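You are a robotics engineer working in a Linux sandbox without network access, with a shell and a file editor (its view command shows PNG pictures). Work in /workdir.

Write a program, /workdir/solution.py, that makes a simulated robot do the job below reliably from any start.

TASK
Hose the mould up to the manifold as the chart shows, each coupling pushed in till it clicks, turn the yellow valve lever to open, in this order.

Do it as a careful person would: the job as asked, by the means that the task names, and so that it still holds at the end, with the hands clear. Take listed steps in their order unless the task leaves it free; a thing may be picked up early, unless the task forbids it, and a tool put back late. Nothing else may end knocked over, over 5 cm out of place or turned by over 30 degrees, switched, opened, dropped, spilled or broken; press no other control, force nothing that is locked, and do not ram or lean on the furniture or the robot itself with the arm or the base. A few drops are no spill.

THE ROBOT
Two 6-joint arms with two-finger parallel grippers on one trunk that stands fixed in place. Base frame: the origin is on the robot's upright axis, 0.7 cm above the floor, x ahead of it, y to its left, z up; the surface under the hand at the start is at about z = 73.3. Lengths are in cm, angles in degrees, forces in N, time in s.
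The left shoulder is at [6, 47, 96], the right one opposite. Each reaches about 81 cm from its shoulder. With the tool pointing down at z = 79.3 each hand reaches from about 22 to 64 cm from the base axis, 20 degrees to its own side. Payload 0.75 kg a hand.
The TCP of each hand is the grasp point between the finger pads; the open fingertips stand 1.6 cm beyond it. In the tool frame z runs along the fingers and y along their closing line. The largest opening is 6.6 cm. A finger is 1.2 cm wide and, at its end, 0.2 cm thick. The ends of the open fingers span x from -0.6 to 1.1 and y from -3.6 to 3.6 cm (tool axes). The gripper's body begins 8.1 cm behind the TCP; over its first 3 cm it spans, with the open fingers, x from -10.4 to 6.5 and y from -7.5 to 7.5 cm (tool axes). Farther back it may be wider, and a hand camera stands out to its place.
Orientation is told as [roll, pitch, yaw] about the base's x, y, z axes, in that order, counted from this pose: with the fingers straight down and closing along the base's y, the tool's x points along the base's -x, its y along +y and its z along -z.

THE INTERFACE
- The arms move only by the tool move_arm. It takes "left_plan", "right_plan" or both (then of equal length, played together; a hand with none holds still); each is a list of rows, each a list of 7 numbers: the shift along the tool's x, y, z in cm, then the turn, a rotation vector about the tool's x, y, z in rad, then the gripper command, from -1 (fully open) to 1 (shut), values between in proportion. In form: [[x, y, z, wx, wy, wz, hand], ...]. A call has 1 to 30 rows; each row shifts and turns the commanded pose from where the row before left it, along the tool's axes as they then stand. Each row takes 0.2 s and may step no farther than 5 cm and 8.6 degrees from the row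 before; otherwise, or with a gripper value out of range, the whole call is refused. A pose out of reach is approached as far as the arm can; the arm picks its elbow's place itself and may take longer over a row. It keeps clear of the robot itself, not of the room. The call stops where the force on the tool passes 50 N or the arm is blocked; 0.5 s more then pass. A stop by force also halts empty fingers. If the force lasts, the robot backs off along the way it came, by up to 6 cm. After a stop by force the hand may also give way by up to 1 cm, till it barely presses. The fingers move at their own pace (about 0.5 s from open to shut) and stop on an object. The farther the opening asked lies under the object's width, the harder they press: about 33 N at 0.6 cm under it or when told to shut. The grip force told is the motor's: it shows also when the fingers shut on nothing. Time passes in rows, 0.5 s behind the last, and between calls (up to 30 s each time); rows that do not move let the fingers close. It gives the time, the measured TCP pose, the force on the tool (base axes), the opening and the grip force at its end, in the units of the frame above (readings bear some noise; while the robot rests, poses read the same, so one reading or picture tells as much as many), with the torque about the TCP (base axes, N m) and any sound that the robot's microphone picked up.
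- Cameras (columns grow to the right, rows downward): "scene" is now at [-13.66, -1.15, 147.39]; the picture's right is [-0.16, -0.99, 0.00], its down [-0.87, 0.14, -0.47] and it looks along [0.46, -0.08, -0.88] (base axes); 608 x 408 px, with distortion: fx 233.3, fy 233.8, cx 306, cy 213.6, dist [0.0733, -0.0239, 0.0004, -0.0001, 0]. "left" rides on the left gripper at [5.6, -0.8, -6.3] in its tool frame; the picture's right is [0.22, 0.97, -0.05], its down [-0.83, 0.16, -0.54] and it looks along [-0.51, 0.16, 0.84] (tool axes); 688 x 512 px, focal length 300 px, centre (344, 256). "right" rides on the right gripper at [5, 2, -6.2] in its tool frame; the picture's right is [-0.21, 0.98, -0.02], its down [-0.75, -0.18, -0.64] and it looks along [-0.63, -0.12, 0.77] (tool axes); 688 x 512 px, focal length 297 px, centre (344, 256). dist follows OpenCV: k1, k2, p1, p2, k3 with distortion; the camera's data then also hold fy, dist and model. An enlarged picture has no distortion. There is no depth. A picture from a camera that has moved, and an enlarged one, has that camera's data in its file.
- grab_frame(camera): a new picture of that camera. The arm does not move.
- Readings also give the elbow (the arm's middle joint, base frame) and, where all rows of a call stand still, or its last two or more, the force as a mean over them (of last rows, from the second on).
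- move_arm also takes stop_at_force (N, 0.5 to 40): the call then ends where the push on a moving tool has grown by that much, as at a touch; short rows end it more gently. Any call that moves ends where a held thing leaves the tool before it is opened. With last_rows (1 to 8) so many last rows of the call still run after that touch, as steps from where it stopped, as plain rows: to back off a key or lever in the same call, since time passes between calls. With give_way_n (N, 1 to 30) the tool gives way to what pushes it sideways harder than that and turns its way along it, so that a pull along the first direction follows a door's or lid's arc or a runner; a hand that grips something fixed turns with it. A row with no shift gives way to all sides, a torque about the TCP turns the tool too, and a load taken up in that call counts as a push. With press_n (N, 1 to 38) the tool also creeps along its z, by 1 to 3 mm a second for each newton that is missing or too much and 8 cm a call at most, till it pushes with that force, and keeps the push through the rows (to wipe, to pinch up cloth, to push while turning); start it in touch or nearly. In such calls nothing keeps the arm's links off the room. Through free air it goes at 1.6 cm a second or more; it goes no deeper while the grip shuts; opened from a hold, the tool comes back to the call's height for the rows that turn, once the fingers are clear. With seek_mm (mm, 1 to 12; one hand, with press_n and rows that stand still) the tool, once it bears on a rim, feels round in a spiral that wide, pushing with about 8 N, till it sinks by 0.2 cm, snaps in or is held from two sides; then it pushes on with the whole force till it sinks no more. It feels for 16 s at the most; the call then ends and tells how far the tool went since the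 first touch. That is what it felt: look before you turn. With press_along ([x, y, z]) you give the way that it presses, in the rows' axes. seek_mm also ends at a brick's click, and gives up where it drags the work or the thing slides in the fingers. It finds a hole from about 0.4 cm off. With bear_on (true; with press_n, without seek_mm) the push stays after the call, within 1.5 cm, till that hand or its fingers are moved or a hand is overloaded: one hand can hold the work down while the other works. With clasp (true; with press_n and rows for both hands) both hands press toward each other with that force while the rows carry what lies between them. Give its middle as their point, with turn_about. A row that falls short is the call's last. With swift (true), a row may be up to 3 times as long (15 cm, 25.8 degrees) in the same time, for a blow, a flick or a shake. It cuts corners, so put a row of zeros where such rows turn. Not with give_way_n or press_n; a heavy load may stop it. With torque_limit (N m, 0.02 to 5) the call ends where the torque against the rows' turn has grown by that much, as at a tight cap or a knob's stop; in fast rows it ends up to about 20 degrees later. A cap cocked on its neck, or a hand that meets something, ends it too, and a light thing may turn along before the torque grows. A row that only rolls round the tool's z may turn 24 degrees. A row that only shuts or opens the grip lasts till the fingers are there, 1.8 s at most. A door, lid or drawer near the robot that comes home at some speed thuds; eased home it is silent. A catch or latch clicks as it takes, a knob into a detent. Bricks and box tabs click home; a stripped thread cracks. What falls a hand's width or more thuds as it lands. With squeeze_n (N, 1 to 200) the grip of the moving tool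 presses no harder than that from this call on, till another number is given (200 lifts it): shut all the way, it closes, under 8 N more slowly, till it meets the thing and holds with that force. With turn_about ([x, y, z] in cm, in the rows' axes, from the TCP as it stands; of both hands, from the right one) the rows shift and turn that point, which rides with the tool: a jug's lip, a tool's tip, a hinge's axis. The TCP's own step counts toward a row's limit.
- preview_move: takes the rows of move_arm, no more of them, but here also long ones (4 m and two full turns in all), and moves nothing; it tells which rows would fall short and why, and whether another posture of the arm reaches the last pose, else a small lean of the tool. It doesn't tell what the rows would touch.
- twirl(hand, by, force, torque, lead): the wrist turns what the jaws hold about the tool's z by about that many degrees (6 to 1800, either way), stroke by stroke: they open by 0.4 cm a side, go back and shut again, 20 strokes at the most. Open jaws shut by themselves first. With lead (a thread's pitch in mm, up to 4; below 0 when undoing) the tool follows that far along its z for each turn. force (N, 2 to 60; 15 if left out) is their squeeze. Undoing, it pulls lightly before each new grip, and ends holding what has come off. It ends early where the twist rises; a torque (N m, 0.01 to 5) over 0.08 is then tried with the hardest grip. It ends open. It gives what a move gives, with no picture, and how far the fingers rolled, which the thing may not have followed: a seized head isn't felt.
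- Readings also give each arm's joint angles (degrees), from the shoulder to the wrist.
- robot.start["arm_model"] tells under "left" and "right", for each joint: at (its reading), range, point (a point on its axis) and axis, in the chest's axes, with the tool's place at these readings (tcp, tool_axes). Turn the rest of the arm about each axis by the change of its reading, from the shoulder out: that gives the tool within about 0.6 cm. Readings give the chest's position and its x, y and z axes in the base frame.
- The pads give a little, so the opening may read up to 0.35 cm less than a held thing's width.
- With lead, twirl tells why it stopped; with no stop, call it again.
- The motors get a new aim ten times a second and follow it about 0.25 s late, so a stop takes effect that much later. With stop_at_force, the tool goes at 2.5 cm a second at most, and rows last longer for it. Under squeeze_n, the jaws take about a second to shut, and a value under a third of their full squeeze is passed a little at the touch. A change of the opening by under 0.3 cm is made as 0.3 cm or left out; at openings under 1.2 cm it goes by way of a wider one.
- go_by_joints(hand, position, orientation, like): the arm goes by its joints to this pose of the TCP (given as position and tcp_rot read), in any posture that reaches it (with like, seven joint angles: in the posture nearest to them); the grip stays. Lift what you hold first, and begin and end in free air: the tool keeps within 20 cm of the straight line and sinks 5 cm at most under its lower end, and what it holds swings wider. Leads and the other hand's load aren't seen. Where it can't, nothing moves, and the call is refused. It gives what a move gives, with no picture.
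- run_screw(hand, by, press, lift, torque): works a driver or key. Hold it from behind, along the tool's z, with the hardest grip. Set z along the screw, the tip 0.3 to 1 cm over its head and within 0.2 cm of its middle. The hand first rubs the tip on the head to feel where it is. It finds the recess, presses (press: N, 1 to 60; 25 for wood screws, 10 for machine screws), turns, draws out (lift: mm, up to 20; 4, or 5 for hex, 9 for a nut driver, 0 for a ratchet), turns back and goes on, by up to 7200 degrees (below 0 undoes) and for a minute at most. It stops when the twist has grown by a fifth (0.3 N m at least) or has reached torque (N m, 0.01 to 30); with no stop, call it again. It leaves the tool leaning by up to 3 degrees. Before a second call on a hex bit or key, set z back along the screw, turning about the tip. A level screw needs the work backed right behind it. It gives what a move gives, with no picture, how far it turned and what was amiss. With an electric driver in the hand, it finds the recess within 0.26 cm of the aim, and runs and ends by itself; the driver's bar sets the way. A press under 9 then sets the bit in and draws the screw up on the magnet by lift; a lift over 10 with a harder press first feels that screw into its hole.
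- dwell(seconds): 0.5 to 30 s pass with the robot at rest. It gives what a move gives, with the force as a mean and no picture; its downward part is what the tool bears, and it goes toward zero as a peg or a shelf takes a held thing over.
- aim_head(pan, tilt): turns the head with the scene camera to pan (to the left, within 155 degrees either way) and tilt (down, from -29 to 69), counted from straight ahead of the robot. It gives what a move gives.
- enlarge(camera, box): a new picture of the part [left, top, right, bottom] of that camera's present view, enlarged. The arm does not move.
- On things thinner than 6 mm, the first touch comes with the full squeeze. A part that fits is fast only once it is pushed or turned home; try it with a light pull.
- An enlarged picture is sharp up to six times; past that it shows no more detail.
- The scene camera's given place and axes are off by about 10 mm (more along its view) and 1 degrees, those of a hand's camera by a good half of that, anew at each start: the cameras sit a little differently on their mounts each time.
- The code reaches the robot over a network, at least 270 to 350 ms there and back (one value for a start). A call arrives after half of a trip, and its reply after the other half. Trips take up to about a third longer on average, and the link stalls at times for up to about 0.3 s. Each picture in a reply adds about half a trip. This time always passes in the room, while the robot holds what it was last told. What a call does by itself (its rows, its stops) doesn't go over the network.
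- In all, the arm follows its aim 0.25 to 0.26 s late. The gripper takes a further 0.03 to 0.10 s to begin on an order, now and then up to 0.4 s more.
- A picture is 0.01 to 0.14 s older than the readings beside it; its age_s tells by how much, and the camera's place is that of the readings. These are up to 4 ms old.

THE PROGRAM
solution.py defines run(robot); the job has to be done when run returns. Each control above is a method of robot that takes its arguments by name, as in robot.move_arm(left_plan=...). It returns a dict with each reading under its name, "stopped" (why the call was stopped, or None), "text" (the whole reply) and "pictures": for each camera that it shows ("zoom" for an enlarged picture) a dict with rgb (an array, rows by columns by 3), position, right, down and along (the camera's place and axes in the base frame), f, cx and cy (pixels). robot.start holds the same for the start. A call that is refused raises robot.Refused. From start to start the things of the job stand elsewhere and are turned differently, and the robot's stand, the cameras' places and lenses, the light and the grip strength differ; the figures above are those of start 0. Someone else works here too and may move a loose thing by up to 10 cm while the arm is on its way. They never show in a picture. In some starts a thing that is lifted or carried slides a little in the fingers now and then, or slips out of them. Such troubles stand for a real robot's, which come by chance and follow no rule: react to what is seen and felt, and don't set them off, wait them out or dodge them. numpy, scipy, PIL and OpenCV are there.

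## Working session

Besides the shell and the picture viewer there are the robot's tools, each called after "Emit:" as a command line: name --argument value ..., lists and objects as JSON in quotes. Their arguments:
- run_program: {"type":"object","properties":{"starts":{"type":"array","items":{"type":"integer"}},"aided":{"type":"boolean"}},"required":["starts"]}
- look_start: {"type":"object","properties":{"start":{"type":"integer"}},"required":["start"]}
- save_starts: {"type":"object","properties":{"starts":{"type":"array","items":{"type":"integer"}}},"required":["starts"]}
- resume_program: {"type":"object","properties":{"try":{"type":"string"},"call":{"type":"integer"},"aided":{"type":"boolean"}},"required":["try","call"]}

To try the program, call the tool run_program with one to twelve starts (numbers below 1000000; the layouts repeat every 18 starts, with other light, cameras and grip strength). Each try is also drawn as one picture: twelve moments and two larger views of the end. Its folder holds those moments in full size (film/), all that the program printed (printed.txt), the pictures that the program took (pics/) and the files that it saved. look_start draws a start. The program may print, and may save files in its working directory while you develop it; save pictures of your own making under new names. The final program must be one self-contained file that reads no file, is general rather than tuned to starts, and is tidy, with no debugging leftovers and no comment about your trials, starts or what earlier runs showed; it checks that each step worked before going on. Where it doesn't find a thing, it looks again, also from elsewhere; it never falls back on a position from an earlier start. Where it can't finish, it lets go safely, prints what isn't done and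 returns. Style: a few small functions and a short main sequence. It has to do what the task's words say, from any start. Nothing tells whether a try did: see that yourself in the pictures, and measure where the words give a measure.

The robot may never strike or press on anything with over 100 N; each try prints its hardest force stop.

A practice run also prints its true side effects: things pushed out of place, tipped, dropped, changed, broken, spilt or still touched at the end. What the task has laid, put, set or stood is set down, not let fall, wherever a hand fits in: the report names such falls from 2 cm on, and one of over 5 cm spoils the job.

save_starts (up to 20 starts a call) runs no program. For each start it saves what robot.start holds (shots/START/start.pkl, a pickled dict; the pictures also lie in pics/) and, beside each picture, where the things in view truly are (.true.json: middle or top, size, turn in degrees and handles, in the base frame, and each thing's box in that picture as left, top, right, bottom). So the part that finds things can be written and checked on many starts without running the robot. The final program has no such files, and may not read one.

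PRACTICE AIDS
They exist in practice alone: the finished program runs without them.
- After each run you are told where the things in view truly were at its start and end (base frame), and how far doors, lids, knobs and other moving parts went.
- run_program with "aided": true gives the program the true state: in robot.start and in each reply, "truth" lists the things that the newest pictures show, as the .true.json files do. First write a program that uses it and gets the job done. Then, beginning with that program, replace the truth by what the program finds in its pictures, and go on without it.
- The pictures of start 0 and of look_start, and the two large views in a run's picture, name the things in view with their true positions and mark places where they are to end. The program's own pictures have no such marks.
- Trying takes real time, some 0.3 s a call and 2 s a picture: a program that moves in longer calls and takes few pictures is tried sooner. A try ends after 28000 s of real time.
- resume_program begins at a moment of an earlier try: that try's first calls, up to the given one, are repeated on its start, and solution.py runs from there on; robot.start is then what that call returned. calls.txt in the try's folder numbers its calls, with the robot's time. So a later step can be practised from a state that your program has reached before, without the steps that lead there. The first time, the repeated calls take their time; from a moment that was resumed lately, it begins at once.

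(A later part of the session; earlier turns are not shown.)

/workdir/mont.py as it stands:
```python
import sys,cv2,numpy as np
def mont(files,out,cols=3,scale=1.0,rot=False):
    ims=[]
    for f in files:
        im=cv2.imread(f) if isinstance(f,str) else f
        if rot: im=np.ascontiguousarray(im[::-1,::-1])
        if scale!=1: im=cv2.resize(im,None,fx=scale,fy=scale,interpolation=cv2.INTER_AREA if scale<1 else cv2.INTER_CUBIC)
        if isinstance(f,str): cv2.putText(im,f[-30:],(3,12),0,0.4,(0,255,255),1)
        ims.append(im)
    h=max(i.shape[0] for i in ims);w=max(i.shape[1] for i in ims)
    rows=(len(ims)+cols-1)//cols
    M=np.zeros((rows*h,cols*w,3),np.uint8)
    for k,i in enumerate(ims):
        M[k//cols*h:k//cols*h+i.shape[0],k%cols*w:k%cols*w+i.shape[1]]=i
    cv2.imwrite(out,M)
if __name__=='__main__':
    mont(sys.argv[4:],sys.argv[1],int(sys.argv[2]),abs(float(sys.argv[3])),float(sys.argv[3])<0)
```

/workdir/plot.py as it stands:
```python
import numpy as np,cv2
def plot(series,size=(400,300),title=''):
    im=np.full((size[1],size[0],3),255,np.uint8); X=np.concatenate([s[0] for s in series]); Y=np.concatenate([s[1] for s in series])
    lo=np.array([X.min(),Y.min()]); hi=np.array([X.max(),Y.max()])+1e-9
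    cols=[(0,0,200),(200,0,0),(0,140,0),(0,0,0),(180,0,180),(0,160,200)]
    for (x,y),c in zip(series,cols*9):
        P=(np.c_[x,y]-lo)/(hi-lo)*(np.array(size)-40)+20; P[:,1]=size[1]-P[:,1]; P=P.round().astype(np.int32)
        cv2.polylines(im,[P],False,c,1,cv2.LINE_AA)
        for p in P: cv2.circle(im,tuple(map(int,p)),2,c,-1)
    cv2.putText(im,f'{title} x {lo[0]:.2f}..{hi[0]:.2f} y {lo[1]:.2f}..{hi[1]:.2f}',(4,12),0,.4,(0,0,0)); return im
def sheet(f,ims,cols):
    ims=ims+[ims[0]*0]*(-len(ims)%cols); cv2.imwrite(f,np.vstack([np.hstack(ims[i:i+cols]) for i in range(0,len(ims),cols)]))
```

```bash
cd /workdir && cat src/c_models.py src/f_bench.py; cat m1.py devwrap.py; cat t10.py t2.py
```

```text
# ---------------------------------------------------------------- shapes of the things

PORT_HEIGHT = 5.5
SLEEVE_RADIUS = 0.9
SLEEVE = list(product((-0.6, 0, 0.6), (-0.55, 0, 0.55), [0]))
COLLAR, TIP = 1.73, 2.99
EXIT = (-3.93, 0, 0)  # where the hose leaves a plugged coupling, in the port's frame
# Cylinders (from, to, radius, colour): tip, collar, sleeve, ferrule and hose.
COUPLING = [(COLLAR, TIP, 0.41, "brass"), (1.24, COLLAR, 0.805, "brass"),
            (-1.24, 1.24, SLEEVE_RADIUS, None), (-2.2, -1.24, 0.6, "white"),
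            (-4.2, -2.2, 0.45, "white")]
# Left to right, as on the chart: the block of each port and its y there.
PORTS = {"RETURN": ("manifold", 3.2), "FLOW": ("manifold", -3.2), "1": ("mould", 8.4),
         "2": ("mould", 2.8), "3": ("mould", -2.8), "4": ("mould", -8.4)}

# Spots are (point, look, weight) and serve the coarse search; the outline serves the fit.
Shape = namedtuple("Shape", "spots outline")


def ring(y):
    return join([circle((0, y, 0), 1.048, "brass"), circle((0, y, 0), 0.753, "brass", -1),
                 circle((0, y, 0), 0.478, "black")])


def mould_shape():
    spots, edges = [((8.5, 0, 5.1), "light", -0.5)], []
    for y in (PORTS[name][1] for name in "1234"):
        spots += [((1.44, y, 2.04), "light", 1), ((0, y, -2.8), "light", 1), ((0, y, 0), "ring", 1)]
        edges += [ring(y), rectangle((0, y, -2.8), (2.02, 1.83), "white"),
                  rectangle((1.44, y, 2.04), (1.84, 2.02), "white", (0, 1))]
    spots += [((1.44, y, 2.04), "light", -1) for y in (-5.6, 0, 5.6)]
    for radius, weight in ((1.9, 0.4), (4.2, -0.4)):
        disc = circle((8.5, 0, 5.1), radius, "white", axes=(0, 1), count=6)
        spots += [(point, "light", weight) for point in disc.points]
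    return Shape(spots, join(edges))


def manifold_shape():
    spots, edges = [((2.7, y, 4.6), "brass", 1.5) for y in (0.7, 2, 3.3)], []
    spots += [((2.7, -3.2, 3), "ring", 1), ((1, 3.8, 2.1), "light", 1)]
    for y, colour in ((3.2, "red"), (-3.2, "blue")):
        spots += [((0, y + side, -2.8), colour, 1) for side in (-1.7, 0, 1.7)]
        spots += [((0, y, 0), "ring", 1)]
        edges += [ring(y), rectangle((0, y, -2.81), (5.4, 1.61), colour)]
    return Shape(spots, join(edges))


def finger(width, side, ups):
    """Corners of a finger at that opening, so many cm up from its tip, in the hand's frame."""
    return [(x, side * (width / 2 + y), up - 1.4) for up in ups
            for x in (-0.95 - 0.21 * up, 0.07 + 0.35 * up)
            for y in (0.1 * up - 0.01, 0.22 + min(0.43 * up, 2.6))]


def fingers_shape():
    """The ends of the wide open fingers, in the hand's frame."""
    edges = []
    for side in (-1, 1):
        front, back = (0.05, 3.29 * side, -1.37), (-0.93, 3.29 * side, -1.37)
        edges += [line(front, (1.1, 3.575 * side, 1.63), (1, 0, 0), "black", 15),
                  line(back, front, (0, 0, -1), "black", 9),
                  line((-0.93, 3.49 * side, -1.37), (-1.34, 4.35 * side, 0.63), (-1, 0, 0),
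                       "black", 15)]
    edges = join(edges)
    spots = [(point - 0.25 * sign * out, "dark", sign) for sign in (-1, 1)
             for point, out in zip(edges.points[::3], edges.outward[::3])]
    return Shape(spots, edges)


SHAPES = {"mould": mould_shape(), "manifold": manifold_shape(), "fingers": fingers_shape()}


def entry(eye, points, part):
    """How far on the way from `eye` to each point a part is met (1 at the point)."""
    start, end, radius, _ = part
    way = points - eye
    a = np.sum(way[:, 1:] ** 2, axis=1) + 1e-9
    b = way[:, 1:] @ eye[1:]
    root = b * b - a * (eye[1:] @ eye[1:] - radius ** 2)
    ends = np.sort((np.array([start, end]) - eye[0]) / (way[:, :1] + 1e-9))
    first = np.maximum((-b - np.sqrt(abs(root))) / a, ends[:, 0])
    last = np.minimum((-b + np.sqrt(abs(root))) / a, ends[:, 1])
    return np.where((root > 0) & (first < last), first, np.inf)


def coupling_outline(colour, eye):
    """The edges of a coupling that show from `eye`."""
    parts = [(*part[:3], part[3] or colour) for part in COUPLING]
    seen = []
    for part in parts[:-2]:
        start, end, radius, shade = part
        edges = []
        for side in (-1, 1):
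            turn = np.arctan2(eye[2], eye[1]) + side * np.arccos(min(radius / norm(eye[1:]), 1))
            out = np.array([0, np.cos(turn), np.sin(turn)])
            edges.append(line(radius * out + (start, 0, 0), radius * out + (end, 0, 0), out, shade,
                              3 + int(4 * (end - start))))
            x = end if side > 0 else start
            rim = circle((x, 0, 0), radius, shade, count=24)
            near = rim.outward @ eye > radius
            rim.outward[near] = (side, 0, 0)
            edges.append([field[near != (side * (eye[0] - x) > 0)] for field in rim])
        edges = join(edges)
        clear = np.ones(len(edges.points), bool)
        for other in parts:
            if other is not part:
                met = entry(eye, edges.points + 0.03 * edges.outward, other)
                clear &= np.isinf(met) if other[3] == shade else met > 0.99
        seen.append([field[clear] for field in edges])
    return join(seen)


# ---------------------------------------------------------------- the bench

class Bench:
    """What is known of the work, in one frame that both arms and the head camera share."""

    def __init__(self, robot):
        self.robot = robot
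        self.arms = [Arm(robot, "left"), Arm(robot, "right")]
        self.blocks, self.hoses, self.chart, self.plugged = {}, {}, None, set()
        self.head, self.head_fix = None, np.eye(4)

    def aim_head(self, pan, tilt):
        self.robot.aim_head(pan=pan, tilt=tilt)
        self.head = take_view(self.robot, "scene").pose

    def look(self, point, width):
        camera = self.head @ self.head_fix
        view = take_view(self.robot, "scene", camera, np.asarray(point, float), width)
        view.pose = camera
        return view

    def port(self, name):
        block, y = PORTS[name]
        return self.blocks[block] @ frame((0, y, 0))

    def colour(self, name):
        return next(colour for colour, names in self.chart.items() if name in names)

    def anchors(self, colour):
        """Where that hose leaves the ports that it is plugged into."""
        return [place(self.port(name), EXIT) for name in self.chart[colour] if name in self.plugged]

    def top(self):
        return self.blocks["manifold"][2, 3] - PORT_HEIGHT


def first_found(what, attempts):
    for found in attempts:
        if found is not None:
            return found
    raise Failed(f"{what} was not found")


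def overviews(bench):
    for pan, tilt, y, width in ((-4, 52, 5, 125), (15, 45, 25, 90), (-10, 48, -10, 90), (0, 50, 0, 150)):
        bench.aim_head(pan, tilt)
        yield bench.look(BENCH_MIDDLE + (3, y, 0), width)


def finger_views(arm):
    for yaw in (0, 25, -25, 50, -50):
        arm.move(frame((32, arm.home[1, 3] * 0.55, 100), yaw=yaw), rest=2)
        view = take_view(arm.robot, arm.side)
        view.pose = arm.given_mount
        yield view


def viewpoints(arm, block, count):
    """Widely different poses, well above the work, from which the hand sees a block's ports."""
    poses = []
    for yaw, tilt, roll, far in product((0, -20, 20, -40, 40), (32, 22, 0), (0, -20, 20), (27, 34)):
        down = np.radians(tilt + 42 if tilt else 40)
        sight = arm.mount[:3, 3] * (1, -2 if tilt == 0 else 0, 1) + far * np.array([np.cos(down), 0, -np.sin(down)])
        pose = frame(block[:3, 3], roll, -tilt, heading(block) + yaw) @ frame(-sight)
        if arm.spare(pose) > 5 and pose[2, 3] > block[2, 3] + 10 and 28 < pose[0, 3] < 56:
            poses.append(pose)
    chosen = poses[:1]
    while 0 < len(chosen) < min(count, len(poses)):
        chosen.append(max(poses, key=lambda p: min(norm(p[:3, :3] - q[:3, :3]) for q in chosen)))
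    return sorted(chosen, key=heading)


def solve_offsets(bench, sightings):
    """Fit the arms' joint offsets and the blocks' level poses to what the hands have seen."""
    seen = dict(bench.blocks)

    def misfit(x):
        for arm, offsets in zip(bench.arms, x[:12].reshape(2, 6)):
            arm.offsets = np.radians(offsets)
        for (name, pose), step in zip(seen.items(), x[12:].reshape(2, 4)):
            bench.blocks[name] = frame(pose[:3, 3] + step[:3], yaw=heading(pose) + step[3])
        errors = [untwist(inv(bench.blocks[name]) @ arm.pose_at(angles + arm.offsets) @ relative)
                  for arm, angles, name, relative in sightings]
        misfit.e = np.array(errors)  #DEV
        return np.r_[np.ravel(errors / np.repeat([0.12, 0.01], 3)),
                     x / np.r_[[0.7, 0.7, 0.7, 3, 3, 3] * 2, [5] * 8]]

    misfit(least_squares(misfit, np.zeros(20), loss="soft_l1", f_scale=2).x)
    note('calib', len(sightings), np.sqrt((misfit.e**2).mean(0))*[1,1,1,57,57,57], *[np.degrees(a.offsets) for a in bench.arms], *bench.blocks.values())  #DEV
    return seen


def align_head(bench, view, seen):
    """Correct the head camera's pose so that it sees the blocks where the hands do."""
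    def pixels(blocks):
        return np.ravel(np.concatenate([view.project(place(blocks[name], SHAPES[name].outline.points[::9]))
                                        for name in seen]))

    def misfit(step):
        view.pose = bench.head @ twist(step)
        return np.r_[(pixels(bench.blocks) - wanted) / 0.5, step / np.repeat([1.5, 0.015], 3)]

    view.pose = bench.head
    wanted = pixels(seen)
    bench.head_fix = twist(least_squares(misfit, np.zeros(6)).x)
    note('head', bench.head_fix)  #DEV


def survey(bench):
    """Read the chart, find the blocks, and calibrate cameras and arms on them."""
    for arm in bench.arms:
        arm.mount = first_found("a finger", map(find_camera_mount, finger_views(arm)))
        arm.go_home()
    bench.chart = first_found("the chart", map(read_chart, overviews(bench)))
    for view in overviews(bench):
        bench.blocks = {name: find_block_anywhere(view, name) for name in ("manifold", "mould")}
        if all(pose is not None for pose in bench.blocks.values()):
            break
    else:
        raise Failed("the mould or the manifold was not found")
    sightings = []
    for arm in bench.arms:
        for name, block in bench.blocks.items():
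            for pose in viewpoints(arm, block, 4):
                arm.move(pose, rest=3)
                found = find_block(arm.look(block[:3, 3], 36), name, block, 5, 8)
                note('sight', arm.side, name, arm.pose(), found)  #DEV
                if found is not None:
                    sightings.append((arm, arm.angles(), name, inv(arm.pose()) @ found))
        arm.move(raised(arm.pose(), 8), rest=0)
        arm.go_home()
        if sum(sighting[0] is arm for sighting in sightings) < 2:
            raise Failed(f"the {arm.side} hand does not see the ports")
    align_head(bench, view, solve_offsets(bench, sightings))




def run(robot):
    bench = restored(robot)
    try:
        if bench is None:
            bench = Bench(robot); survey(bench)
        hose_up(bench, 5)
        snapshot(bench)
        open_valve(bench)
    except Failed as why: print(why)
    bench.look((48,-5,75),70)


import pickle as _pk
class _Spy:
    def __init__(s,r): s._r=r; s.start=r.start; s.Refused=r.Refused; s.log=[]; s.last=r.start; s.n=0; s.truth=r.start.get('truth')
    def __getattr__(s,name):
        f=getattr(s._r,name)
        def g(**k):
            r=f(**k); s.n+=1
            slim=lambda d:{a:b for a,b in d.items() if a not in('pictures','arm_model')}
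            if 'time' in r: s.last=r
            if r.get('pictures'): s.truth=r.get('truth'); s.log.append((k['camera'],'pic',k,{**slim(s.last),'truth':s.truth,'n':s.n}))
            else: s.log.append((name,'call',k,{**slim(r),'n':s.n}))
            return r
        return g
_run=run
def run(robot):
    global SPY
    SPY=_Spy(robot); np.set_printoptions(precision=2,suppress=True,linewidth=200)
    try: _run(SPY)
    finally:
        _pk.dump(SPY.log,open('log.pkl','wb')); _pk.dump(_notes,open('notes.pkl','wb'))
        open('notes.txt','w').write('\n'.join(' '.join(' '.join(str(six(x) if getattr(x,'shape',0)==(4,4) else round(x,2) if isinstance(x,float) else x).split()) for x in n) for n in _notes)+'\n')
_notes=[]
def six(T): return np.r_[T[:3,3],Rotation.from_matrix(T[:3,:3]).as_euler('xyz',degrees=True)]
def note(*a): _notes.append((SPY.n,*a))
def truths(colour): return [(t['centre'],t['yaw']+90,t.get('tilt')) for t in SPY.truth or [] if t['name']==colour+' coupling']
def snapshot(b):
    keep=lambda o:{k:v for k,v in vars(o).items() if k not in('robot','reply','arms')}
    _pk.dump((keep(b),[keep(a) for a in b.arms],{k:{**{x:y for x,y in p.items() if x!='rgb'},'shape':np.shape(p['rgb'])} for k,p in SPY.start['pictures'].items()},SPY.n),open(f'state{SPY.n}.pkl','wb')); note('SNAP')
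def restored(robot):
    if '_STATE' not in globals(): return None
    import base64
    B,A,P,SPY.n=_pk.loads(base64.b64decode(_STATE)); robot.start={**robot.start,'pictures':{k:{**p,'rgb':np.zeros(p['shape'],np.uint8)} for k,p in P.items()}}
    b=Bench(robot); vars(b).update(B)
    for a,d in zip(b.arms,A): vars(a).update(d)
    return b
from t2 import *
def span(b):
    A=place(inv(b.blocks['mould'])@b.port('RETURN'),EXIT); B=np.array([-3.93,-8.4,0]); C=np.array([-.5,12,0])
    return norm(A-C)+norm(B-C) if np.cross(C-B,A-C)[2]<0 else norm(A-B)
def gap(b):
    M=b.blocks['manifold']; P=np.r_[place(M,[(x,-6.3,2.2) for x in range(6)]+[(5.6,y,2.2) for y in range(-6,3)]),place(M@PIVOT,[(x,-.9,0) for x in (2,4,6,7.6)]+[(7.6,1,0),(7,3.5,0)]),place(M,[(x,-8.3,-5) for x in(1,3,5)])]
    L=place(inv(b.blocks['mould']),P); return min(norm(L-np.clip(L,*box),axis=1).min() for box in SOLIDS['mould'])
if __name__=='__main__':
  for s in(0,5,7,13): b,E=mk(s); print(s,round(span(b),1),round(gap(b),1))
  for s in(10,11,15,6,8,17):
    b,E=mk(s); M=b.blocks['mould']; sg=np.sign(heading(M)); print(s,round(heading(M)),round(span(b),1)); b.plugged={'2','3','RETURN','FLOW'}
    for c in((0,11.5),(7,9),(14,11.5)):
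        out=[]
        for a in(8,14,20,28):
            C=frame((c[0],-sg*c[1],0)); b.blocks['mould']=N=M@C@frame(yaw=-sg*a)@inv(C)
            if sg>0: q=f'span {span(b):.1f}'
            else: q='c %.2f'%max(best_roll(b,b.arms[1],g,'1')[0] for g in GRIPS.values())
            out.append(f'{a}: {q} sh {norm(place(N-M,(7.5,0,0))):.1f} gap {gap(b):.1f}')
        print('  ',c,' | '.join(out))
from dev import *
import time
def truth(s):
    d=[]
    for f in glob.glob(f'shots/{s}/pics/*.true.json'):
        t=json.load(open(f)); d+=t if isinstance(t,list) else t.get('things',t)
    u={}
    for x in d: u[(x['name'],tuple(x['centre']))]=x
    return list(u.values())
MOULD={1:(53.4,-14.7,.6)}
for _s,(_x,_y,_a) in {4:(56.8,-22.1,13),6:(62.2,-11.6,71),7:(64.6,-20.8,38)}.items(): MOULD[_s]=(*(frame((_x,_y,0),yaw=_a)@frame((-7.5,0,0)))[:2,3],_a)
def mk(s):
    class R: start=pickle.load(open(f'shots/{s}/start.pkl','rb'))
    b=Bench(R); T=truth(s); lv=[t for t in T if 'lever' in t['name']][0]; d=np.subtract(lv['handles'][0],lv['pivot'])
    b.blocks['manifold']=frame(lv['pivot'],yaw=np.degrees(np.arctan2(d[1],d[0]))-90)@frame((-2.7,3.2,-3.8)); z=b.blocks['manifold'][2,3]
    m=[t for t in T if 'mould' in t['name']]
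    b.blocks['mould']=frame((*m[0]['centre'][:2],z),yaw=m[0]['yaw']+90)@frame((-7.5,0,0)) if m else frame((*MOULD[s][:2],z),yaw=MOULD[s][2])
    ends={c:[frame(t['centre'],yaw=t['yaw']+90)@frame((-.4,0,0)) for t in T if t['name']==c+' coupling'] for c in('red','blue','black')}
    return b,ends
if __name__=='__main__':
  for s in range(18):
    b,E=mk(s); out=[]
    for n in PORTS:
        b.plugged=set(PORTS)-{n}
        o=[max((*best_roll(b,a,frame(GRIP,pitch=t),n),t) for t in(10,16,22,28)) for a in b.arms]
        out.append(n[0]+':'+'/'.join(f'{e:.1f},{r},{t}' if e>0 else '-' for e,r,t in o))
    b.plugged=set()
    print(s,round(heading(b.blocks['mould'])),*out,'|',*[c[:3]+':'+','.join(''.join(a.side[0] for a in b.arms if max(comfort(b,a,e@inv(frame(GRIP,pitch=t))) for t in(10,16,22,28))>0) or '-' for e in E[c]) for c in E])
```

```bash
cd /workdir && cat su.py ns.py st.py pv.py fl.py sub.py cl.py; ls runs | tail -30
```

```text
# su.py run... : the steps of each run; details only where something stands out
from dev import *
np.set_printoptions(precision=1)
for k in sys.argv[1:]:
  for run in sorted(glob.glob(f'/workdir/runs/{int(k.split(".")[0]):03d}_'+('start'+k.split('.')[1] if '.' in k else '*'))):
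    N=pickle.load(open(run+'/notes.pkl','rb')); S=[i for i,n in enumerate(N) if n[1]=='SNAP']; out=[]
    for a,b in zip(S,S[1:]+[len(N)]):
        G={}
        for n in N[a:b]: G.setdefault(n[1],[]).append(n[2:])
        if 'SHIFT' in G: x=G['SHIFT'][0]; s=('TUG' if x[1]=='TUG' else 'shift')+f' {x[0]} {x[2][0]}'; g=x[3]
        elif 'PLAN' in G: x=G['PLAN'][0]; s=f'{x[1][:3]} {x[2][0]}{x[3]:.1f}'; g=x[4]
        elif 'lever' in G: s='lever '+str([round(x[1]) for x in G['lever']]); g=None
        elif 'FAILED' in G or 'push' in G: s='?'; g=None
        else: continue
        s=f'@{N[a][0]} {s}'+(f' t{six(g)[4]:.0f}' if g is not None else '')
        if len(G.get('down',[]))>2: s+=f" dn{len(G['down'])} {G['down'][-1][1][:3]}"
        if 'opening' in G and not 1.6<G['opening'][0][0]<1.72: s+=f" op{G['opening'][0][0]}"
        if 'sight' in G and min(x[2] for x in G['sight'])<32: s+=f" h{min(x[2] for x in G['sight'])}"
        if len(G.get('run',[]))>5: R=[x for x in G['run'] if x[0]>0]; s+=f" runs{len(G['run'])}/{len(R)}"
        if 'push' in G: s+=f" F{G['push'][-1][0]}"
        if 'LOST' in G: s+=' LOST'+G['LOST'][0][0]
        if 'STOP' in G: s+=' STOP'*len(G['STOP'])
        if 'FAILED' in G: s+=' FAIL '+G['FAILED'][0][0][-24:]
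        out.append(' '.join(s.split()))
    print(run[14:],' | '.join(out))
# nt.py run [from to] : notes
from dev import *
run=runpath(sys.argv[1])
a,b=(int(sys.argv[2]),int(sys.argv[3])) if len(sys.argv)>3 else (0,1e9)
keys=sys.argv[4].split(',') if len(sys.argv)>4 else None
for n in pickle.load(open(run+'/notes.pkl','rb')):
    if a<=n[0]<=b and (keys is None or n[1] in keys): print(' '.join(' '.join(str(six(x) if getattr(x,'shape',0)==(4,4) else round(x,2) if isinstance(x,float) else x).split()) for x in n)[:220])
# st.py run cols scale [from to] : the head's view before each step
from dev import *
from plot import sheet
run=runpath(sys.argv[1]); V=views(run); s=float(sys.argv[3]); ims=[]
N=pickle.load(open(run+'/notes.pkl','rb'))
S=[n[0] for n in N if n[1]=='SNAP']
lo,hi=(int(sys.argv[4]),int(sys.argv[5])) if len(sys.argv)>5 else (0,1e9)
for a,b in zip(S,S[1:]+[1e9]):
    ks=[k for k in V if a<k<=b and V[k][0]=='scene' and json.load(open(V[k][1][:-4]+'.json'))['f']<1100]
    if not ks or not lo<=a<=hi: continue
    n=min(ks); im=cv2.imread(V[n][1])
    im=cv2.resize((255*(im/255)**.85).astype(np.uint8),(int(608*s),int(408*s)),interpolation=cv2.INTER_AREA)
    t=' '.join(f'{x[1][0]}:{x[2][:3]}>{x[3][:3]},{str(x[4])[0]}' if x[1]!='FAILED' else 'FAIL' for x in N if a<x[0]<=b and x[1] in('PLAN','SHIFT','FAILED'))
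    cv2.putText(im,f'{n} {t}',(3,im.shape[0]-5),0,.45,(0,255,255),1); ims.append(im)
sheet('tmp/m.png',ims,int(sys.argv[2]))
# pv.py run cols scale n n n ... : pictures by call number (hand views turned upright)
from dev import *
from plot import sheet
run=runpath(sys.argv[1]); V=views(run); s=float(sys.argv[3]); ims=[]
for n in map(int,sys.argv[4:]):
    n=max(k for k in V if k<=n); im=cv2.imread(V[n][1])
    if V[n][0]!='scene': im=im[::-1,::-1]
    im=cv2.resize((255*(im/255)**.8).astype(np.uint8),(int(688*s),int(688*s*im.shape[0]/im.shape[1])),interpolation=cv2.INTER_AREA if s<1 else cv2.INTER_CUBIC)
    cv2.putText(im,f'{n} {V[n][0]}',(3,14),0,.5,(0,255,255),1); ims.append(im)
h=max(i.shape[0] for i in ims); sheet('tmp/m.png',[np.pad(i,((0,h-i.shape[0]),(0,0),(0,0))) for i in ims],int(sys.argv[2]))
# fl.py cols scale run... : first overview and last picture
from dev import *
from plot import sheet
ims=[]; s=float(sys.argv[2])
for k in sys.argv[3:]:
  for run in sorted(glob.glob(f'/workdir/runs/{int(k.split(".")[0]):03d}_'+('start'+k.split('.')[1] if '.' in k else '*'))):
    V=views(run); N=pickle.load(open(run+'/notes.pkl','rb')); a=[n[0] for n in N if n[1]=='SNAP'][0]
    ks=[k for k in V if a<k and V[k][0]=='scene' and json.load(open(V[k][1][:-4]+'.json'))['f']<1100]
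    for n in (ks[0],ks[-1]):
        im=cv2.resize((255*(cv2.imread(V[n][1])/255)**.85).astype(np.uint8),(int(608*s),int(408*s)),interpolation=cv2.INTER_AREA)
        cv2.putText(im,run[14:],(3,im.shape[0]-5),0,.45,(0,255,255),1); ims.append(im)
sheet('tmp/m.png',ims,int(sys.argv[1]))
def sub(f,a,b):
    f='/workdir/src/'+[x for x in __import__('os').listdir('/workdir/src') if x.startswith(f+'_')][0]
    s=open(f).read(); assert s.count(a)==1,(f,a,s.count(a)); open(f,'w').write(s.replace(a,b))
def subdef(f,name,new):
    """replace a top-level function"""
    import re
    f='/workdir/src/'+[x for x in __import__('os').listdir('/workdir/src') if x.startswith(f+'_')][0]
    s=open(f).read(); m=re.search(r'^def '+name+r'\(.*?(?=\n\n\n|\n*\Z)',s,re.S|re.M); assert m,name
    open(f,'w').write(s[:m.start()]+new.strip('\n')+s[m.end():] if new else s[:m.start()]+s[m.end()+3:])
# cl.py run from to side : calls
from dev import *
run=runpath(sys.argv[1]); h={'l':'left','r':'right'}[sys.argv[4]]
for l in pickle.load(open(run+'/log.pkl','rb')):
    r=l[3]
    if int(sys.argv[2])<=r['n']<=int(sys.argv[3]) and l[1]=='call' and 'time' in r: print(r['n'],l[0][:4],len(l[2].get(h+'_plan',[])),r[h+'_position'],r[h+'_tcp_rot'],r[h+'_wrist_force'],r[h+'_opening'],[round(x) for x in r[h+'_joint angles']],(r['stopped'] or '')[:60])
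021_start1
021_start12
021_start4
021_start5
022_start11
023_start11
024_start11
025_start11
026_start11
027_start11
028_start0
028_start13
028_start14
028_start16
028_start7
028_start9
029_start9
030_start0
031_start13
031_start14
031_start16
031_start2
031_start3
031_start7
032_start22
032_start23
033_start11
034_start10
034_start11
035_start11
```

```bash
cd /workdir && cat dev.py t11.py t12.py | cut -c1-220; cat m5.py | head -60
```

```text
import glob,json,pickle,sys,os
for f in sorted(glob.glob('/workdir/src/[a-y]_*.py')): exec(compile(open(f).read(),f,'exec'))
from mont import mont
np.set_printoptions(precision=2,suppress=True,linewidth=200)
def loadpic(f):
    d=json.load(open(f[:-4]+'.json')); d['rgb']=cv2.imread(f)[...,::-1]; return d
def load(f): return View(loadpic(f))
def six(T): return np.r_[T[:3,3],Rotation.from_matrix(T[:3,:3]).as_euler('xyz',degrees=True)]
def draw(v,items,s=1,crop=None):
    im=np.clip(v.rgb[...,::-1],0,255).astype(np.uint8); im=cv2.resize(im,None,fx=s,fy=s,interpolation=cv2.INTER_CUBIC); allp=[]
    for T,o,h in items:
        if callable(o): o=o(place(inv(T),v.pose[:3,3]))
        P=(v.project(place(T,o.points))+.5)*s-.5; allp.append(P)
        if h is None or len(h)!=len(P): h=np.ones(len(P),bool)
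        for p,k in zip(P,h):
            if abs(p).max()<1e4: cv2.circle(im,tuple(int(x) for x in np.round(p*8)),8,(0,255,0) if k else (255,0,255),-1,cv2.LINE_AA,3)
    if crop:
        c=np.concatenate(allp).mean(0); im=cv2.getRectSubPix(im,crop,tuple(float(x) for x in np.clip(c.round(),0,np.array(im.shape[1::-1])-1)))
    return im
def logpics(run):
    L=[l for l in pickle.load(open(run+'/log.pkl','rb')) if l[1]=='pic']
    F=[f for f in sorted(glob.glob(run+'/pics/*.png')) if '/000_' not in f]
    assert len(L)==len(F)
    return [(f,l[0],l[3]) for f,l in zip(F,L)]
def read(l,h): return frame(l[h+'_position'],*l[h+'_tcp_rot'])
def note(*a):
    if VERB: print(*[six(x) if getattr(x,'shape',0)==(4,4) else x for x in a])
VERB=False
def truths(c): return []
def runpath(n): return glob.glob(f'/workdir/runs/{int(str(n).split(".")[0]):03d}_'+('start'+str(n).split('.')[1] if '.' in str(n) else '*'))[0]
def bench_of(run,n=0):
    fs=sorted(glob.glob(run+'/state*.pkl'),key=lambda f:int(f.split('state')[-1][:-4])); f=([x for x in fs if int(x.split('state')[-1][:-4])<=n] or fs[:1])[-1]
    B,A,P,_=pickle.load(open(f,'rb'))
    class R: start=pickle.load(open('/workdir/shots/0/start.pkl','rb'))
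    b=Bench(R); vars(b).update(B)
    for a,d in zip(b.arms,A): vars(a).update(d)
    return b
def views(run):
    """{call number: (camera, file, log entry)}"""
    L=[l for l in pickle.load(open(run+'/log.pkl','rb')) if l[1]=='pic']
    F=sorted((f for f in glob.glob(run+'/pics/*.png')),key=lambda f:int(os.path.basename(f).split('_')[0]))[-len(L):]
    return {l[3]['n']:(l[0],f,l[3]) for f,l in zip(F,L)}
def view_at(run,n,V=None):
    cam,f,r=(V or views(run))[n]; b=bench_of(run,n); v=load(f); a=None
    if cam=='scene': v.pose=b.head@b.head_fix
    else: a=b.arms[cam=='right']; a.reply=r; v.pose=a.pose()@a.mount; [v.hide(place(a.pose(),finger(a['opening'],s,(0,5)))) for s in(-1,1) if a['opening']>2 or s*a.mount[1,3]>a['opening']/2]
    return v,b,a,r
from t5 import *
sheet('tmp/m.png',[topview(*mk(s),str(s),[t for t in truth(s) if t['name'].endswith(' hose')]) for s in (10,11,15,6,8,17)],3)
for s in (10,11,15,6,8,17):
    b,E=mk(s); print(s,six(b.blocks['mould']),six(b.blocks['manifold']))
print([ (t['name'],{k:v for k,v in t.items() if k in('size','centre','yaw')}) for t in truth(11)])
import numpy as np
from numpy.linalg import norm
C=np.array([(0,-11.5),(0,11.5),(14,-11.5),(14,11.5)])
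G=np.stack(np.meshgrid(np.arange(-20,35,.5),np.arange(-40,30,.5)),-1).reshape(-1,2)
D=norm(G[:,None]-C,axis=2)
def need(pushes,muW,mu):
    """scale of pushes at which it turns clockwise"""
    s=1
    for _ in range(30):
        W=muW/mu; Fz=W; Mx=0; My=W*.5
        for p,f in pushes:
            p=np.array(p)-(7,0,-5.5); f=s*np.array(f); Fz-=f[2]; Mx+=-p[1]*f[2]+p[2]*f[1]; My+=-p[0]*f[2]+p[2]*f[0]
        N=Fz/4+Mx*C[:,1]/(4*11.5**2)+My*(C[:,0]-7)/(4*49)
        T=sum((p[1]-G[:,1])*f[0]-(p[0]-G[:,0])*f[1] for p,f in pushes)
        r=np.where(T>0,mu*D@N/np.maximum(T,1e-9),9e9); s=.5*s+.5*r.min()
    return round(s,2),G[r.argmin()]
if __name__=='__main__':
  for mu in(.4,.7,1):
    s,c=need([((0,11,-1.5),(35,14,0)),((13.5,13,2.5),(15,-25,-3))],85,mu); print('mu',mu,'calib',s,c); muW=85/s
    for p in((0,10.3,-2),(2.8,12,3.3),(0,8.4,0)):
        print('  ',p,*[f'{az},{el}:{need([(p,(np.cos(np.radians(az))*np.cos(np.radians(el)),np.sin(np.radians(az))*np.cos(np.radians(el)),np.sin(np.radians(el))))],muW,mu)[0]:.0f}' for az,el in((-20,0),(-10,0),(0,0),(20,

def run(robot):
    bench=restored(robot); L,R=bench.arms; M=bench.blocks['mould']; Q=M[:3,:3]; a=R; S=np.array([-1,1,-1])
    at=lambda y,z: M@frame((1.2,y,z),yaw=-90)@frame(pitch=-20)@frame(-FINGERTIP)
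    print(a.spare(at(12,0)))
    a.jaws=0; a.move(at(17,16),at(17,1)); a.lead=np.zeros(6); a.ease(at(14,.5),learn=1); a.ease(at(11.5,.5))
    def show(t): print(t,a.reply['time'],place(inv(M)@a.pose(),FINGERTIP),(-Q.T@a['wrist_force']).round(1),(a.reply['stopped'] or '')[:90],{k:v for k,v in a.reply.items() if 'press' in k or 'bear' in k})
    show('touch')
    def pn(n,F,**k):
        way=a.pose()[:3,:3].T@Q@(0,-1,0)*S
        a.reply=robot.move_arm(right_plan=[[0,0,0,0,0,0,1]]*n,press_n=F,press_along=way.tolist(),**k); show(f'press {k}')
    for i in range(3): pn(20,24)
    print([l for l in a.reply['text'].split('\n') if not l.startswith(('left_','right_','chest','head'))])
    a.reply=robot.dwell(seconds=1); show('dwell')
    for i in range(2): pn(20,24,bear_on=True)
    a.reply=robot.dwell(seconds=1); show('dwell')
    a.reply=robot.move_arm(right_plan=[[*(a.pose()[:3,:3].T@Q@(0,1.5,0)*S),0,0,0,1]]*10+[[*(a.pose()[:3,:3].T@(0,0,2)*S),0,0,0,1]]*6); show('off'); a.go_home()
```

```bash
cd /workdir && cat src/b_view.py src/d_find.py
```

```text
# ---------------------------------------------------------------- pictures

CHANNELS = {"brass": (0.3, 0.7, -1), "red": (1, -1, 0), "blue": (-1, 0, 1),
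            "white": (0.3, 0.5, 0.2), "black": (-0.3, -0.5, -0.2)}

# Points on a thing's edges, the directions along and out of them, and the colour inside.
Outline = namedtuple("Outline", "points along outward colours")


class View:
    """A white-balanced picture with the pose of its camera."""

    def __init__(self, picture):
        rgb = np.asarray(picture["rgb"], np.float32)
        sample = rgb[::4, ::4].reshape(-1, 3)
        sample = sample[(sample.min(1) > 55) & (sample.max(1) < 245)]
        sample = sample[np.ptp(sample, axis=1) < 0.3 * sample.max(1)]
        if len(sample) > 100:
            rgb = rgb / np.median(sample / sample.mean(1, keepdims=True), axis=0)
        self.rgb = rgb
        self.size = np.array(rgb.shape[1::-1])
        self.hidden = np.zeros(rgb.shape[:2], np.uint8)
        self.f, self.centre = picture["f"], np.array([picture["cx"], picture["cy"]])
        self.pose = np.eye(4)
        self.pose[:3] = np.transpose([picture[k] for k in ("right", "down", "along", "position")])

    def project(self, points):
        local = (np.asarray(points) - self.pose[:3, 3]) @ self.pose[:3, :3]
        return local[..., :2] / np.maximum(local[..., 2:], 0.1) * self.f + self.centre - 0.5

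    def rays(self, pixels):
        flat = (np.asarray(pixels) + 0.5 - self.centre) / self.f
        return unit(np.concatenate([flat, np.ones_like(flat[..., :1])], -1) @ self.pose[:3, :3].T)

    def on_level(self, pixels, z):
        rays = self.rays(pixels)
        return self.pose[:3, 3] + rays * (z - self.pose[2, 3]) / np.minimum(rays[..., 2:], -1e-3)

    def scale(self, point):
        """Pixels to the cm at that point."""
        return self.f / max((point - self.pose[:3, 3]) @ self.pose[:3, 2], 1)

    def shows(self, pixels, margin=2):
        return np.all((pixels > margin) & (pixels < self.size - 1 - margin), axis=-1)

    def hide(self, points):
        """Leave out the part of the picture that a body with these corners covers."""
        cv2.fillConvexPoly(self.hidden, cv2.convexHull(np.int32(self.project(points))), 1)

    def sample(self, pixels, image=None):
        image = self.rgb if image is None else image
        if image.ndim == 3:
            return np.stack([self.sample(pixels, image[..., i]) for i in range(3)], -1)
        return ndimage.map_coordinates(image, [pixels[..., 1], pixels[..., 0]], order=1,
                                       mode="nearest")


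def join(outlines):
    return Outline(*(np.concatenate(field) for field in zip(*outlines)))


def circle(middle, radius, colour, outward=1, axes=(1, 2), count=28):
    turn = np.linspace(0, 2 * np.pi, count, endpoint=False)
    plane = np.eye(3)[list(axes)]
    spokes = np.c_[np.cos(turn), np.sin(turn)] @ plane
    along = np.c_[-np.sin(turn), np.cos(turn)] @ plane
    return Outline(middle + radius * spokes, along, outward * spokes, np.full(count, colour))


def line(start, end, outward, colour, count=8):
    along = np.subtract(end, start)
    return Outline(start + np.linspace(0.1, 0.9, count)[:, None] * along,
                   np.tile(unit(along), (count, 1)), np.tile(outward, (count, 1)),
                   np.full(count, colour))


def rectangle(middle, size, colour, axes=(1, 2)):
    a, b = np.eye(3)[list(axes)] * np.reshape(size, (2, 1)) / 2
    return join(line(middle + side - half, middle + side + half, unit(side), colour)
                for side, half in ((a, b), (-a, b), (b, a), (-b, a)))


def has_colour(rgb, colour):
    red, green, blue = np.moveaxis(rgb, -1, 0)
    top = rgb.max(-1) + 12
    if colour == "brass":
        return (green - blue > 0.2 * top) & (red > green) & (green - blue > 0.8 * (red - green))
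    if colour == "red":
        return (red - green > 0.3 * top) & (green - blue < 0.45 * (red - green))
    if colour == "blue":
        return (blue - red > 0.3 * top) & (blue - green > 0.14 * top)
    return np.ptp(rgb, axis=-1) < 0.25 * top


def find_edges(view, pose, outline, reach):
    """Search across the outline; give the points found, their normals and pixels."""
    pixels = view.project(place(pose, outline.points))
    along, outward = (view.project(place(pose, outline.points + 0.02 * way)) - pixels
                      for way in (outline.along, outline.outward))
    normals = unit(along[:, ::-1] * [1, -1])
    normals *= np.sign(np.sum(normals * outward, axis=1, keepdims=True))
    across = np.arange(-np.ceil(reach) - 3, np.ceil(reach) + 3.1, 0.5)
    probes = pixels[:, None] + across[:, None] * normals[:, None]
    rgb = view.sample(probes)
    level = np.einsum("nsc,nc->ns", rgb, np.array([CHANNELS[c] for c in outline.colours]))
    fall = -ndimage.gaussian_filter1d(level, 2, axis=1, order=1, mode="nearest") * 2
    inside = np.roll(rgb, 4, axis=1)
    fits = (fall >= np.roll(fall, 1, 1)) & (fall > np.roll(fall, -1, 1)) & (abs(across) <= reach)
    fits &= (fall > 1.5 + 0.035 * inside.max(-1)) & (view.sample(probes, view.hidden) == 0)
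    for colour in set(outline.colours):
        fits[outline.colours == colour] &= has_colour(inside[outline.colours == colour], colour)
    best = np.argmax(fits * fall * (1 - 0.5 * (across / reach) ** 2), axis=1)
    rows = np.flatnonzero(fits.any(1) & view.shows(pixels, 4))
    before, peak, after = (fall[rows, best[rows] + k] for k in (-1, 0, 1))
    offset = across[best[rows]] + 0.25 * (before - after) / (before - 2 * peak + after)
    return rows, normals[rows], pixels[rows] + offset[:, None] * normals[rows]


def fit(view, pose, outline, reach, slack):
    """Move `pose` till the outline lies on the picture's edges.

    `outline` may be a function of the camera's place in the thing's frame; `reach` is how
    far the search begins, and `slack` how far (cm, degrees) each freedom may be off
    `pose`. Gives the pose and, for each outline point in sight, whether an edge lies on it.
    """
    prior, step = pose, np.zeros(6)
    stiffness = 4 / np.r_[slack[:3], np.radians(slack[3:])] ** 2
    first = max(2.0, reach * view.scale(pose[:3, 3]))
    for span in [*np.geomspace(first, 2, 6), 2]:
        edges = outline(place(inv(pose), view.pose[:3, 3])) if callable(outline) else outline
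        rows, normals, pixels = find_edges(view, pose, edges, span)

        def misses(step):
            shown = view.project(place(prior @ twist(step), edges.points[rows]))
            return np.sum((shown - pixels) * normals, axis=1)

        slope = np.transpose([misses(step + d) - misses(step) for d in 1e-4 * np.eye(6)]) * 1e4
        for _ in range(6):
            miss = misses(step)
            weighted = slope.T / ((0.3 * span) ** 2 + miss ** 2)
            step = step - np.linalg.solve(weighted @ slope + np.diag(stiffness),
                                          weighted @ miss + stiffness * step)
        pose = prior @ twist(step)
    hits = np.zeros(len(edges.points), bool)
    hits[rows] = abs(misses(step)) < 1.2
    return pose, hits[view.sample(view.project(place(pose, edges.points)), view.hidden) == 0]


# ---------------------------------------------------------------- finding things

BENCH_MIDDLE = np.array([52.0, 0, 79])


def blur(image, sigma):
    return cv2.GaussianBlur(image.astype(np.float32), (0, 0), sigma)


def look_map(view, look, sigma):
    """How much each part of the picture has that look, up to 1."""
    brightness = view.rgb.max(-1)
    if look == "light":
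        level = np.log(view.rgb.min(-1) + 40)
        return np.clip((blur(level, sigma) - blur(level, 4 * sigma)) * 4, -0.3, 1)
    if look == "ring":
        return np.interp(look_map(view, "brass", sigma), [0, 0.15, 0.45, 0.7], [0, 1, 1, 0])
    if look == "dark":
        return blur(brightness < 0.62 * np.percentile(brightness, 75), sigma)
    match = has_colour(blur(view.rgb, 0.7), look)
    if look == "black":
        around = ndimage.grey_closing(blur(view.rgb[..., 1], sigma), int(25 * sigma) + 1)
        match = match * np.interp((blur(brightness, sigma) + 5) / (around + 5), [0.4, 0.85], [1, 0])
    return blur(match, sigma)


def grid(*spans):
    """All combinations of steps; a span is (half width, step)."""
    ticks = [np.arange(-round(half / step), round(half / step) + 1) * step for half, step in spans]
    return np.stack(np.meshgrid(*ticks, indexing="ij"), -1).reshape(-1, len(spans))


def search(view, spots, maps, places, yaws):
    """The level pose, out of these places and yaws, where the spots look most as they should."""
    best = -np.inf, None
    for yaw in yaws:
        score = np.zeros(len(places))
        turn = frame(yaw=yaw)
        for point, look, weight in spots:
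            pixels = np.rint(view.project(places + place(turn, point))).astype(int)
            shown = view.shows(pixels, 0)
            score[shown] += weight * maps[look][pixels[shown, 1], pixels[shown, 0]]
        if score.max() > best[0]:
            best = score.max(), frame(places[score.argmax()], yaw=yaw)
    return best


def coarse_pose(view, shape, places, yaws, grain=0.5):
    sigma = grain * view.scale(places.mean(0))
    maps = {look: look_map(view, look, sigma) for look in {spot[1] for spot in shape.spots}}
    return search(view, shape.spots, maps, places, yaws)[1]


def find_block(view, name, guess, span, tilt):
    """The pose of the mould or manifold near `guess`, or None."""
    shape = SHAPES[name]
    places = guess[:3, 3] + grid((span, 0.4), (span, 0.4), (span, 1)) @ view.pose[:3, :3].T
    pose = coarse_pose(view, shape, places, heading(guess) + np.arange(-9, 10, 3))
    outline = shape.outline
    if unit(place(inv(pose), view.pose[:3, 3]))[0] > -0.25:
        outline = Outline(*(field[outline.points[:, 0] > 0.1] for field in outline))
    pose, hits = fit(view, pose, outline, 0.6, (3, 3, 3, tilt, tilt, 6))
    return pose if hits.mean() > 0.42 else None


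def find_block_anywhere(view, name):
    places = BENCH_MIDDLE + grid((28, 0.7), (45, 0.7), (0, 1))
    for _ in range(3):
        guess = coarse_pose(view, SHAPES[name], places, range(-115, 116, 5), grain=0.6)
        pose = find_block(view, name, guess, 1, 1)
        if pose is not None:
            return pose
        places = places[norm(places - guess[:3, 3], axis=1) > 4]
    return None


def find_camera_mount(view):
    """The true pose of a hand's camera, given a view of its open fingers in the hand's frame."""
    shape = SHAPES["fingers"]
    places = grid((1.4, 0.1), (1.4, 0.1), (2.6, 0.2)) @ view.pose[:3, :3].T
    pose = coarse_pose(view, shape, places, [0], grain=0.08)
    pose, hits = fit(view, pose, shape.outline, 0.25, (2, 2, 2, 0.4, 0.4, 0.4))
    return inv(pose) @ view.pose if hits.mean() > 0.8 else None


def read_chart(view):
    """The ports of each hose, from the colour of the line under each of the chart's dots."""
    brass = has_colour(blur(view.rgb, 0.7), "brass")
    _, _, stats, dots = cv2.connectedComponentsWithStats(brass.astype(np.uint8))
    width, height, area = stats[:, 2:].T
    dots = dots[(area > 12) & (area > 0.6 * width * height) & (width < 2 * height) & (width < 40)]
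    dots = dots[np.argsort(dots[:, 0])]
    for first, last in combinations(dots, 2):
        along = last - first
        down = along[::-1] * [-1, 1]
        u, v = np.array([along, down]) @ (dots - first).T / (along @ along)
        row = dots[(abs(v) < 0.012) & (abs(u - 0.5) < 0.51)]
        if len(row) != len(PORTS):
            continue
        chart = {"blue": [], "black": [], "red": []}
        for port, dot in zip(PORTS, row):
            rgb = view.sample(dot + 0.06 * down + np.linspace(-0.04, 0.04, 41)[:, None] * along)
            ink = rgb[rgb.min(1).argmin()]
            chart[next((c for c in ("red", "blue") if has_colour(ink, c)), "black")].append(port)
        if all(len(ports) == 2 for ports in chart.values()):
            return chart
    return None


def blobs(mask, least):
    _, _, stats, middles = cv2.connectedComponentsWithStats(mask.astype(np.uint8))
    return middles[1:][stats[1:, 4] >= least]


def middle_line(points, start):
    """The longest line through these points near `start`, in order from there to its far end."""
    near = KDTree(points).query_ball_point(np.unique(np.round(points), axis=0), 1.2)
    points = np.array([points[rows].mean(0) for rows in near if len(rows) > 12] or [start])
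    gaps = norm(points[:, None] - points, axis=2)
    along = dijkstra(gaps ** 1.5 * (gaps < 5))
    far = norm(points - start, axis=1)
    along = along[np.argmax(np.isfinite(along) @ np.maximum(40 - far, 1) - far)]
    return points[np.argsort(along)[:np.isfinite(along).sum()]]


def fit_coupling(view, colour, guesses, reach, slack):
    """The best fit from these guesses: the share of its outline that shows, and its pose."""
    best = -1, None
    for guess in guesses:
        if best[0] < 0.75:
            pose, hits = fit(view, guess, partial(coupling_outline, colour), reach, slack)
            coloured = has_colour(view.sample(view.project(place(pose, SLEEVE))), colour)
            score = hits.sum() / max(len(hits), 55) * (coloured.mean() > 0.3)
            if score > best[0] + 0.08:
                best = score, pose
    return best


def find_couplings(view, colour, height, leeway):
    """The couplings of that colour that lie about level near that height, the clearest first."""
    spots = [(point, colour, 1 / 9) for point in SLEEVE]
    spots += [((0, y, 0), colour, -0.15) for y in (-1.5, 1.5)]
    spots += [((x, 0, z), "brass", 0.35) for x, z in ((1.55, 0.75), (2.2, 0.3), (2.7, 0.1))]
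    spots += [((-1.9, 0, 0.55), colour, -0.2), ((-3, 0, 0), colour, 0.2), ((0, 0, 0), "brass", -1)]
    eye = view.pose[:3, 3]
    scale = view.f / (1.25 * (eye[2] - height))
    maps = {look: look_map(view, look, 0.12 * scale) for look in (colour, "brass")}
    tips = view.on_level(blobs(maps["brass"] > 0.4, 0.1 * scale ** 2), height)
    found = []
    for tip in tips[norm(tips - eye, axis=1) < 2.4 * (eye[2] - height)]:
        places = tip + grid((3, 0.25), (3, 0.25), (0, 1))
        score, pose = search(view, spots, maps, places, range(0, 360, 12))
        if score > 1:
            guesses = [pose @ frame((0, -yaw / 25, 0), yaw=yaw) for yaw in (0, -12, 12, -24, 24)]
            score, pose = fit_coupling(view, colour, guesses, 0.4, (5, 5, leeway, 0.1, 15, 20))
            filled = view.sample(view.project(place(pose, SLEEVE)), maps[colour]).mean()
            if score > 0.6 and filled > 0.4:
                found.append((score, pose))
    found = [pose for _, pose in sorted(found, key=itemgetter(0), reverse=True)]
    return [pose for i, pose in enumerate(found)
            if all(norm(pose[:3, 3] - other[:3, 3]) > 1.5 for other in found[:i])]
```

```bash
cd /workdir && rm -f tmp/m.png && python t11.py | cut -c1-900; cat t5.py | cut -c1-200 | head -30
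```

```text
10 [ 59.38 -22.95  79.4    0.     0.    50.  ] [48.58  4.1  79.4   0.    0.    2.12]
11 [ 54.01 -18.61  78.8    0.     0.    43.  ] [51.54 10.75 78.8   0.    0.    1.06]
15 [ 56.93 -16.06  78.6    0.     0.    58.  ] [49.91 13.84 78.6   0.    0.   -5.29]
6 [ 59.76 -18.69  79.5    0.     0.    71.  ] [49.1  8.8 79.5  0.   0.   0. ]
8 [ 55.5   -6.86  78.8    0.     0.   -55.  ] [49.96 11.58 78.8   0.    0.    6.34]
17 [ 54.68  -9.58  79.9    0.     0.   -28.  ] [47.67  7.88 79.9   0.    0.   -6.34]
[('black hose', {'centre': [30.3, 22.7, 73.9]}), ('black coupling', {'centre': [39.9, 18.4, 74.2], 'size': [1.8, 1.8, 5.2], 'yaw': -143.0}), ('black coupling', {'centre': [35.8, 12.9, 74.2], 'size': [1.8, 1.8, 5.2], 'yaw': -126.0}), ('red hose', {'centre': [29.0, 0.3, 73.8]}), ('red coupling', {'centre': [40.1, 3.8, 74.2], 'size': [1.8, 1.8, 5.2], 'yaw': -132.0}), ('red coupling', {'centre': [39.3, -9.5, 74.2], 'size': [1.8, 1.8, 5.2], 'yaw': -86.0}), ('blue hose', {'centre': [30.1, -21.9, 73.9]}), ('blue coupling', {'centre': [40.3, -22.3, 74.2], 'size': [1.8, 1.8, 5.2], 'yaw': -141.0}), ('blue coupling', {'centre': [36.8, -34.4, 74.2], 'size': [1.8, 1.8, 5.2], 'yaw': -130.0}), ('yellow valve lever', {'centre': [54.2, 12.1, 83.3]}), ('steel mould', {'centre': [59.5, -13.5, 78.6], 'size': [26.0, 15.0, 10.6], 'yaw': -47.0})]
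from t2 import *
from plot import sheet
S=4.0
def P(p): return (int((42-p[1])*S),int((76-p[0])*S))
C={'red':(0,0,220),'blue':(220,60,0),'black':(0,0,0)}
def topview(b,E,title='',hoses=()):
    im=np.full((int(58*S),int(92*S),3),235,np.uint8)
    for n in SOLIDS:
        lo,hi=SOLIDS[n][0]; c=place(b.blocks[n],[(lo[0],lo[1],0),(hi[0],lo[1],0),(hi[0],hi[1],0),(lo[0],hi[1],0)])
        cv2.fillPoly(im,[np.array([P(p) for p in c])],(150,150,150))
    for n,c in zip(PORTS,['red','blue','blue','black','black','red']): cv2.line(im,P(b.port(n)[:3,3]),P(place(b.port(n),(-5,0,0))),C[c],1,cv2.LINE_AA)
    for c in E:
        for e in E[c]: cv2.arrowedLine(im,P(place(e,(-3,0,0))),P(place(e,(3,0,0))),C[c],3,cv2.LINE_AA,0,.3)
    for h in hoses:
        p=np.array(h['corners']); i=np.argsort(p[:,0]); a,bb=sorted(i[2:],key=lambda k:p[k,1]); c,d=sorted(i[:2],key=lambda k:p[k,1])
        cv2.polylines(im,[np.array([P(p[k]) for k in(a,c,d,bb)])],False,C[h['name'].split()[0]],1,cv2.LINE_AA)
    for a in b.arms: cv2.circle(im,P(a.shoulder),int(60*S),(0,160,0),1,cv2.LINE_AA)
    cv2.putText(im,title,(3,14),0,.5,(0,0,0),1); cv2.rectangle(im,(0,0),im.shape[1::-1],(0,0,0)); return im
if __name__=='__main__':
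    sheet('tmp/m.png',[topview(*mk(s),str(s),[t for t in truth(s) if t['name'].endswith(' hose')]) for s in range(18)],5)
```

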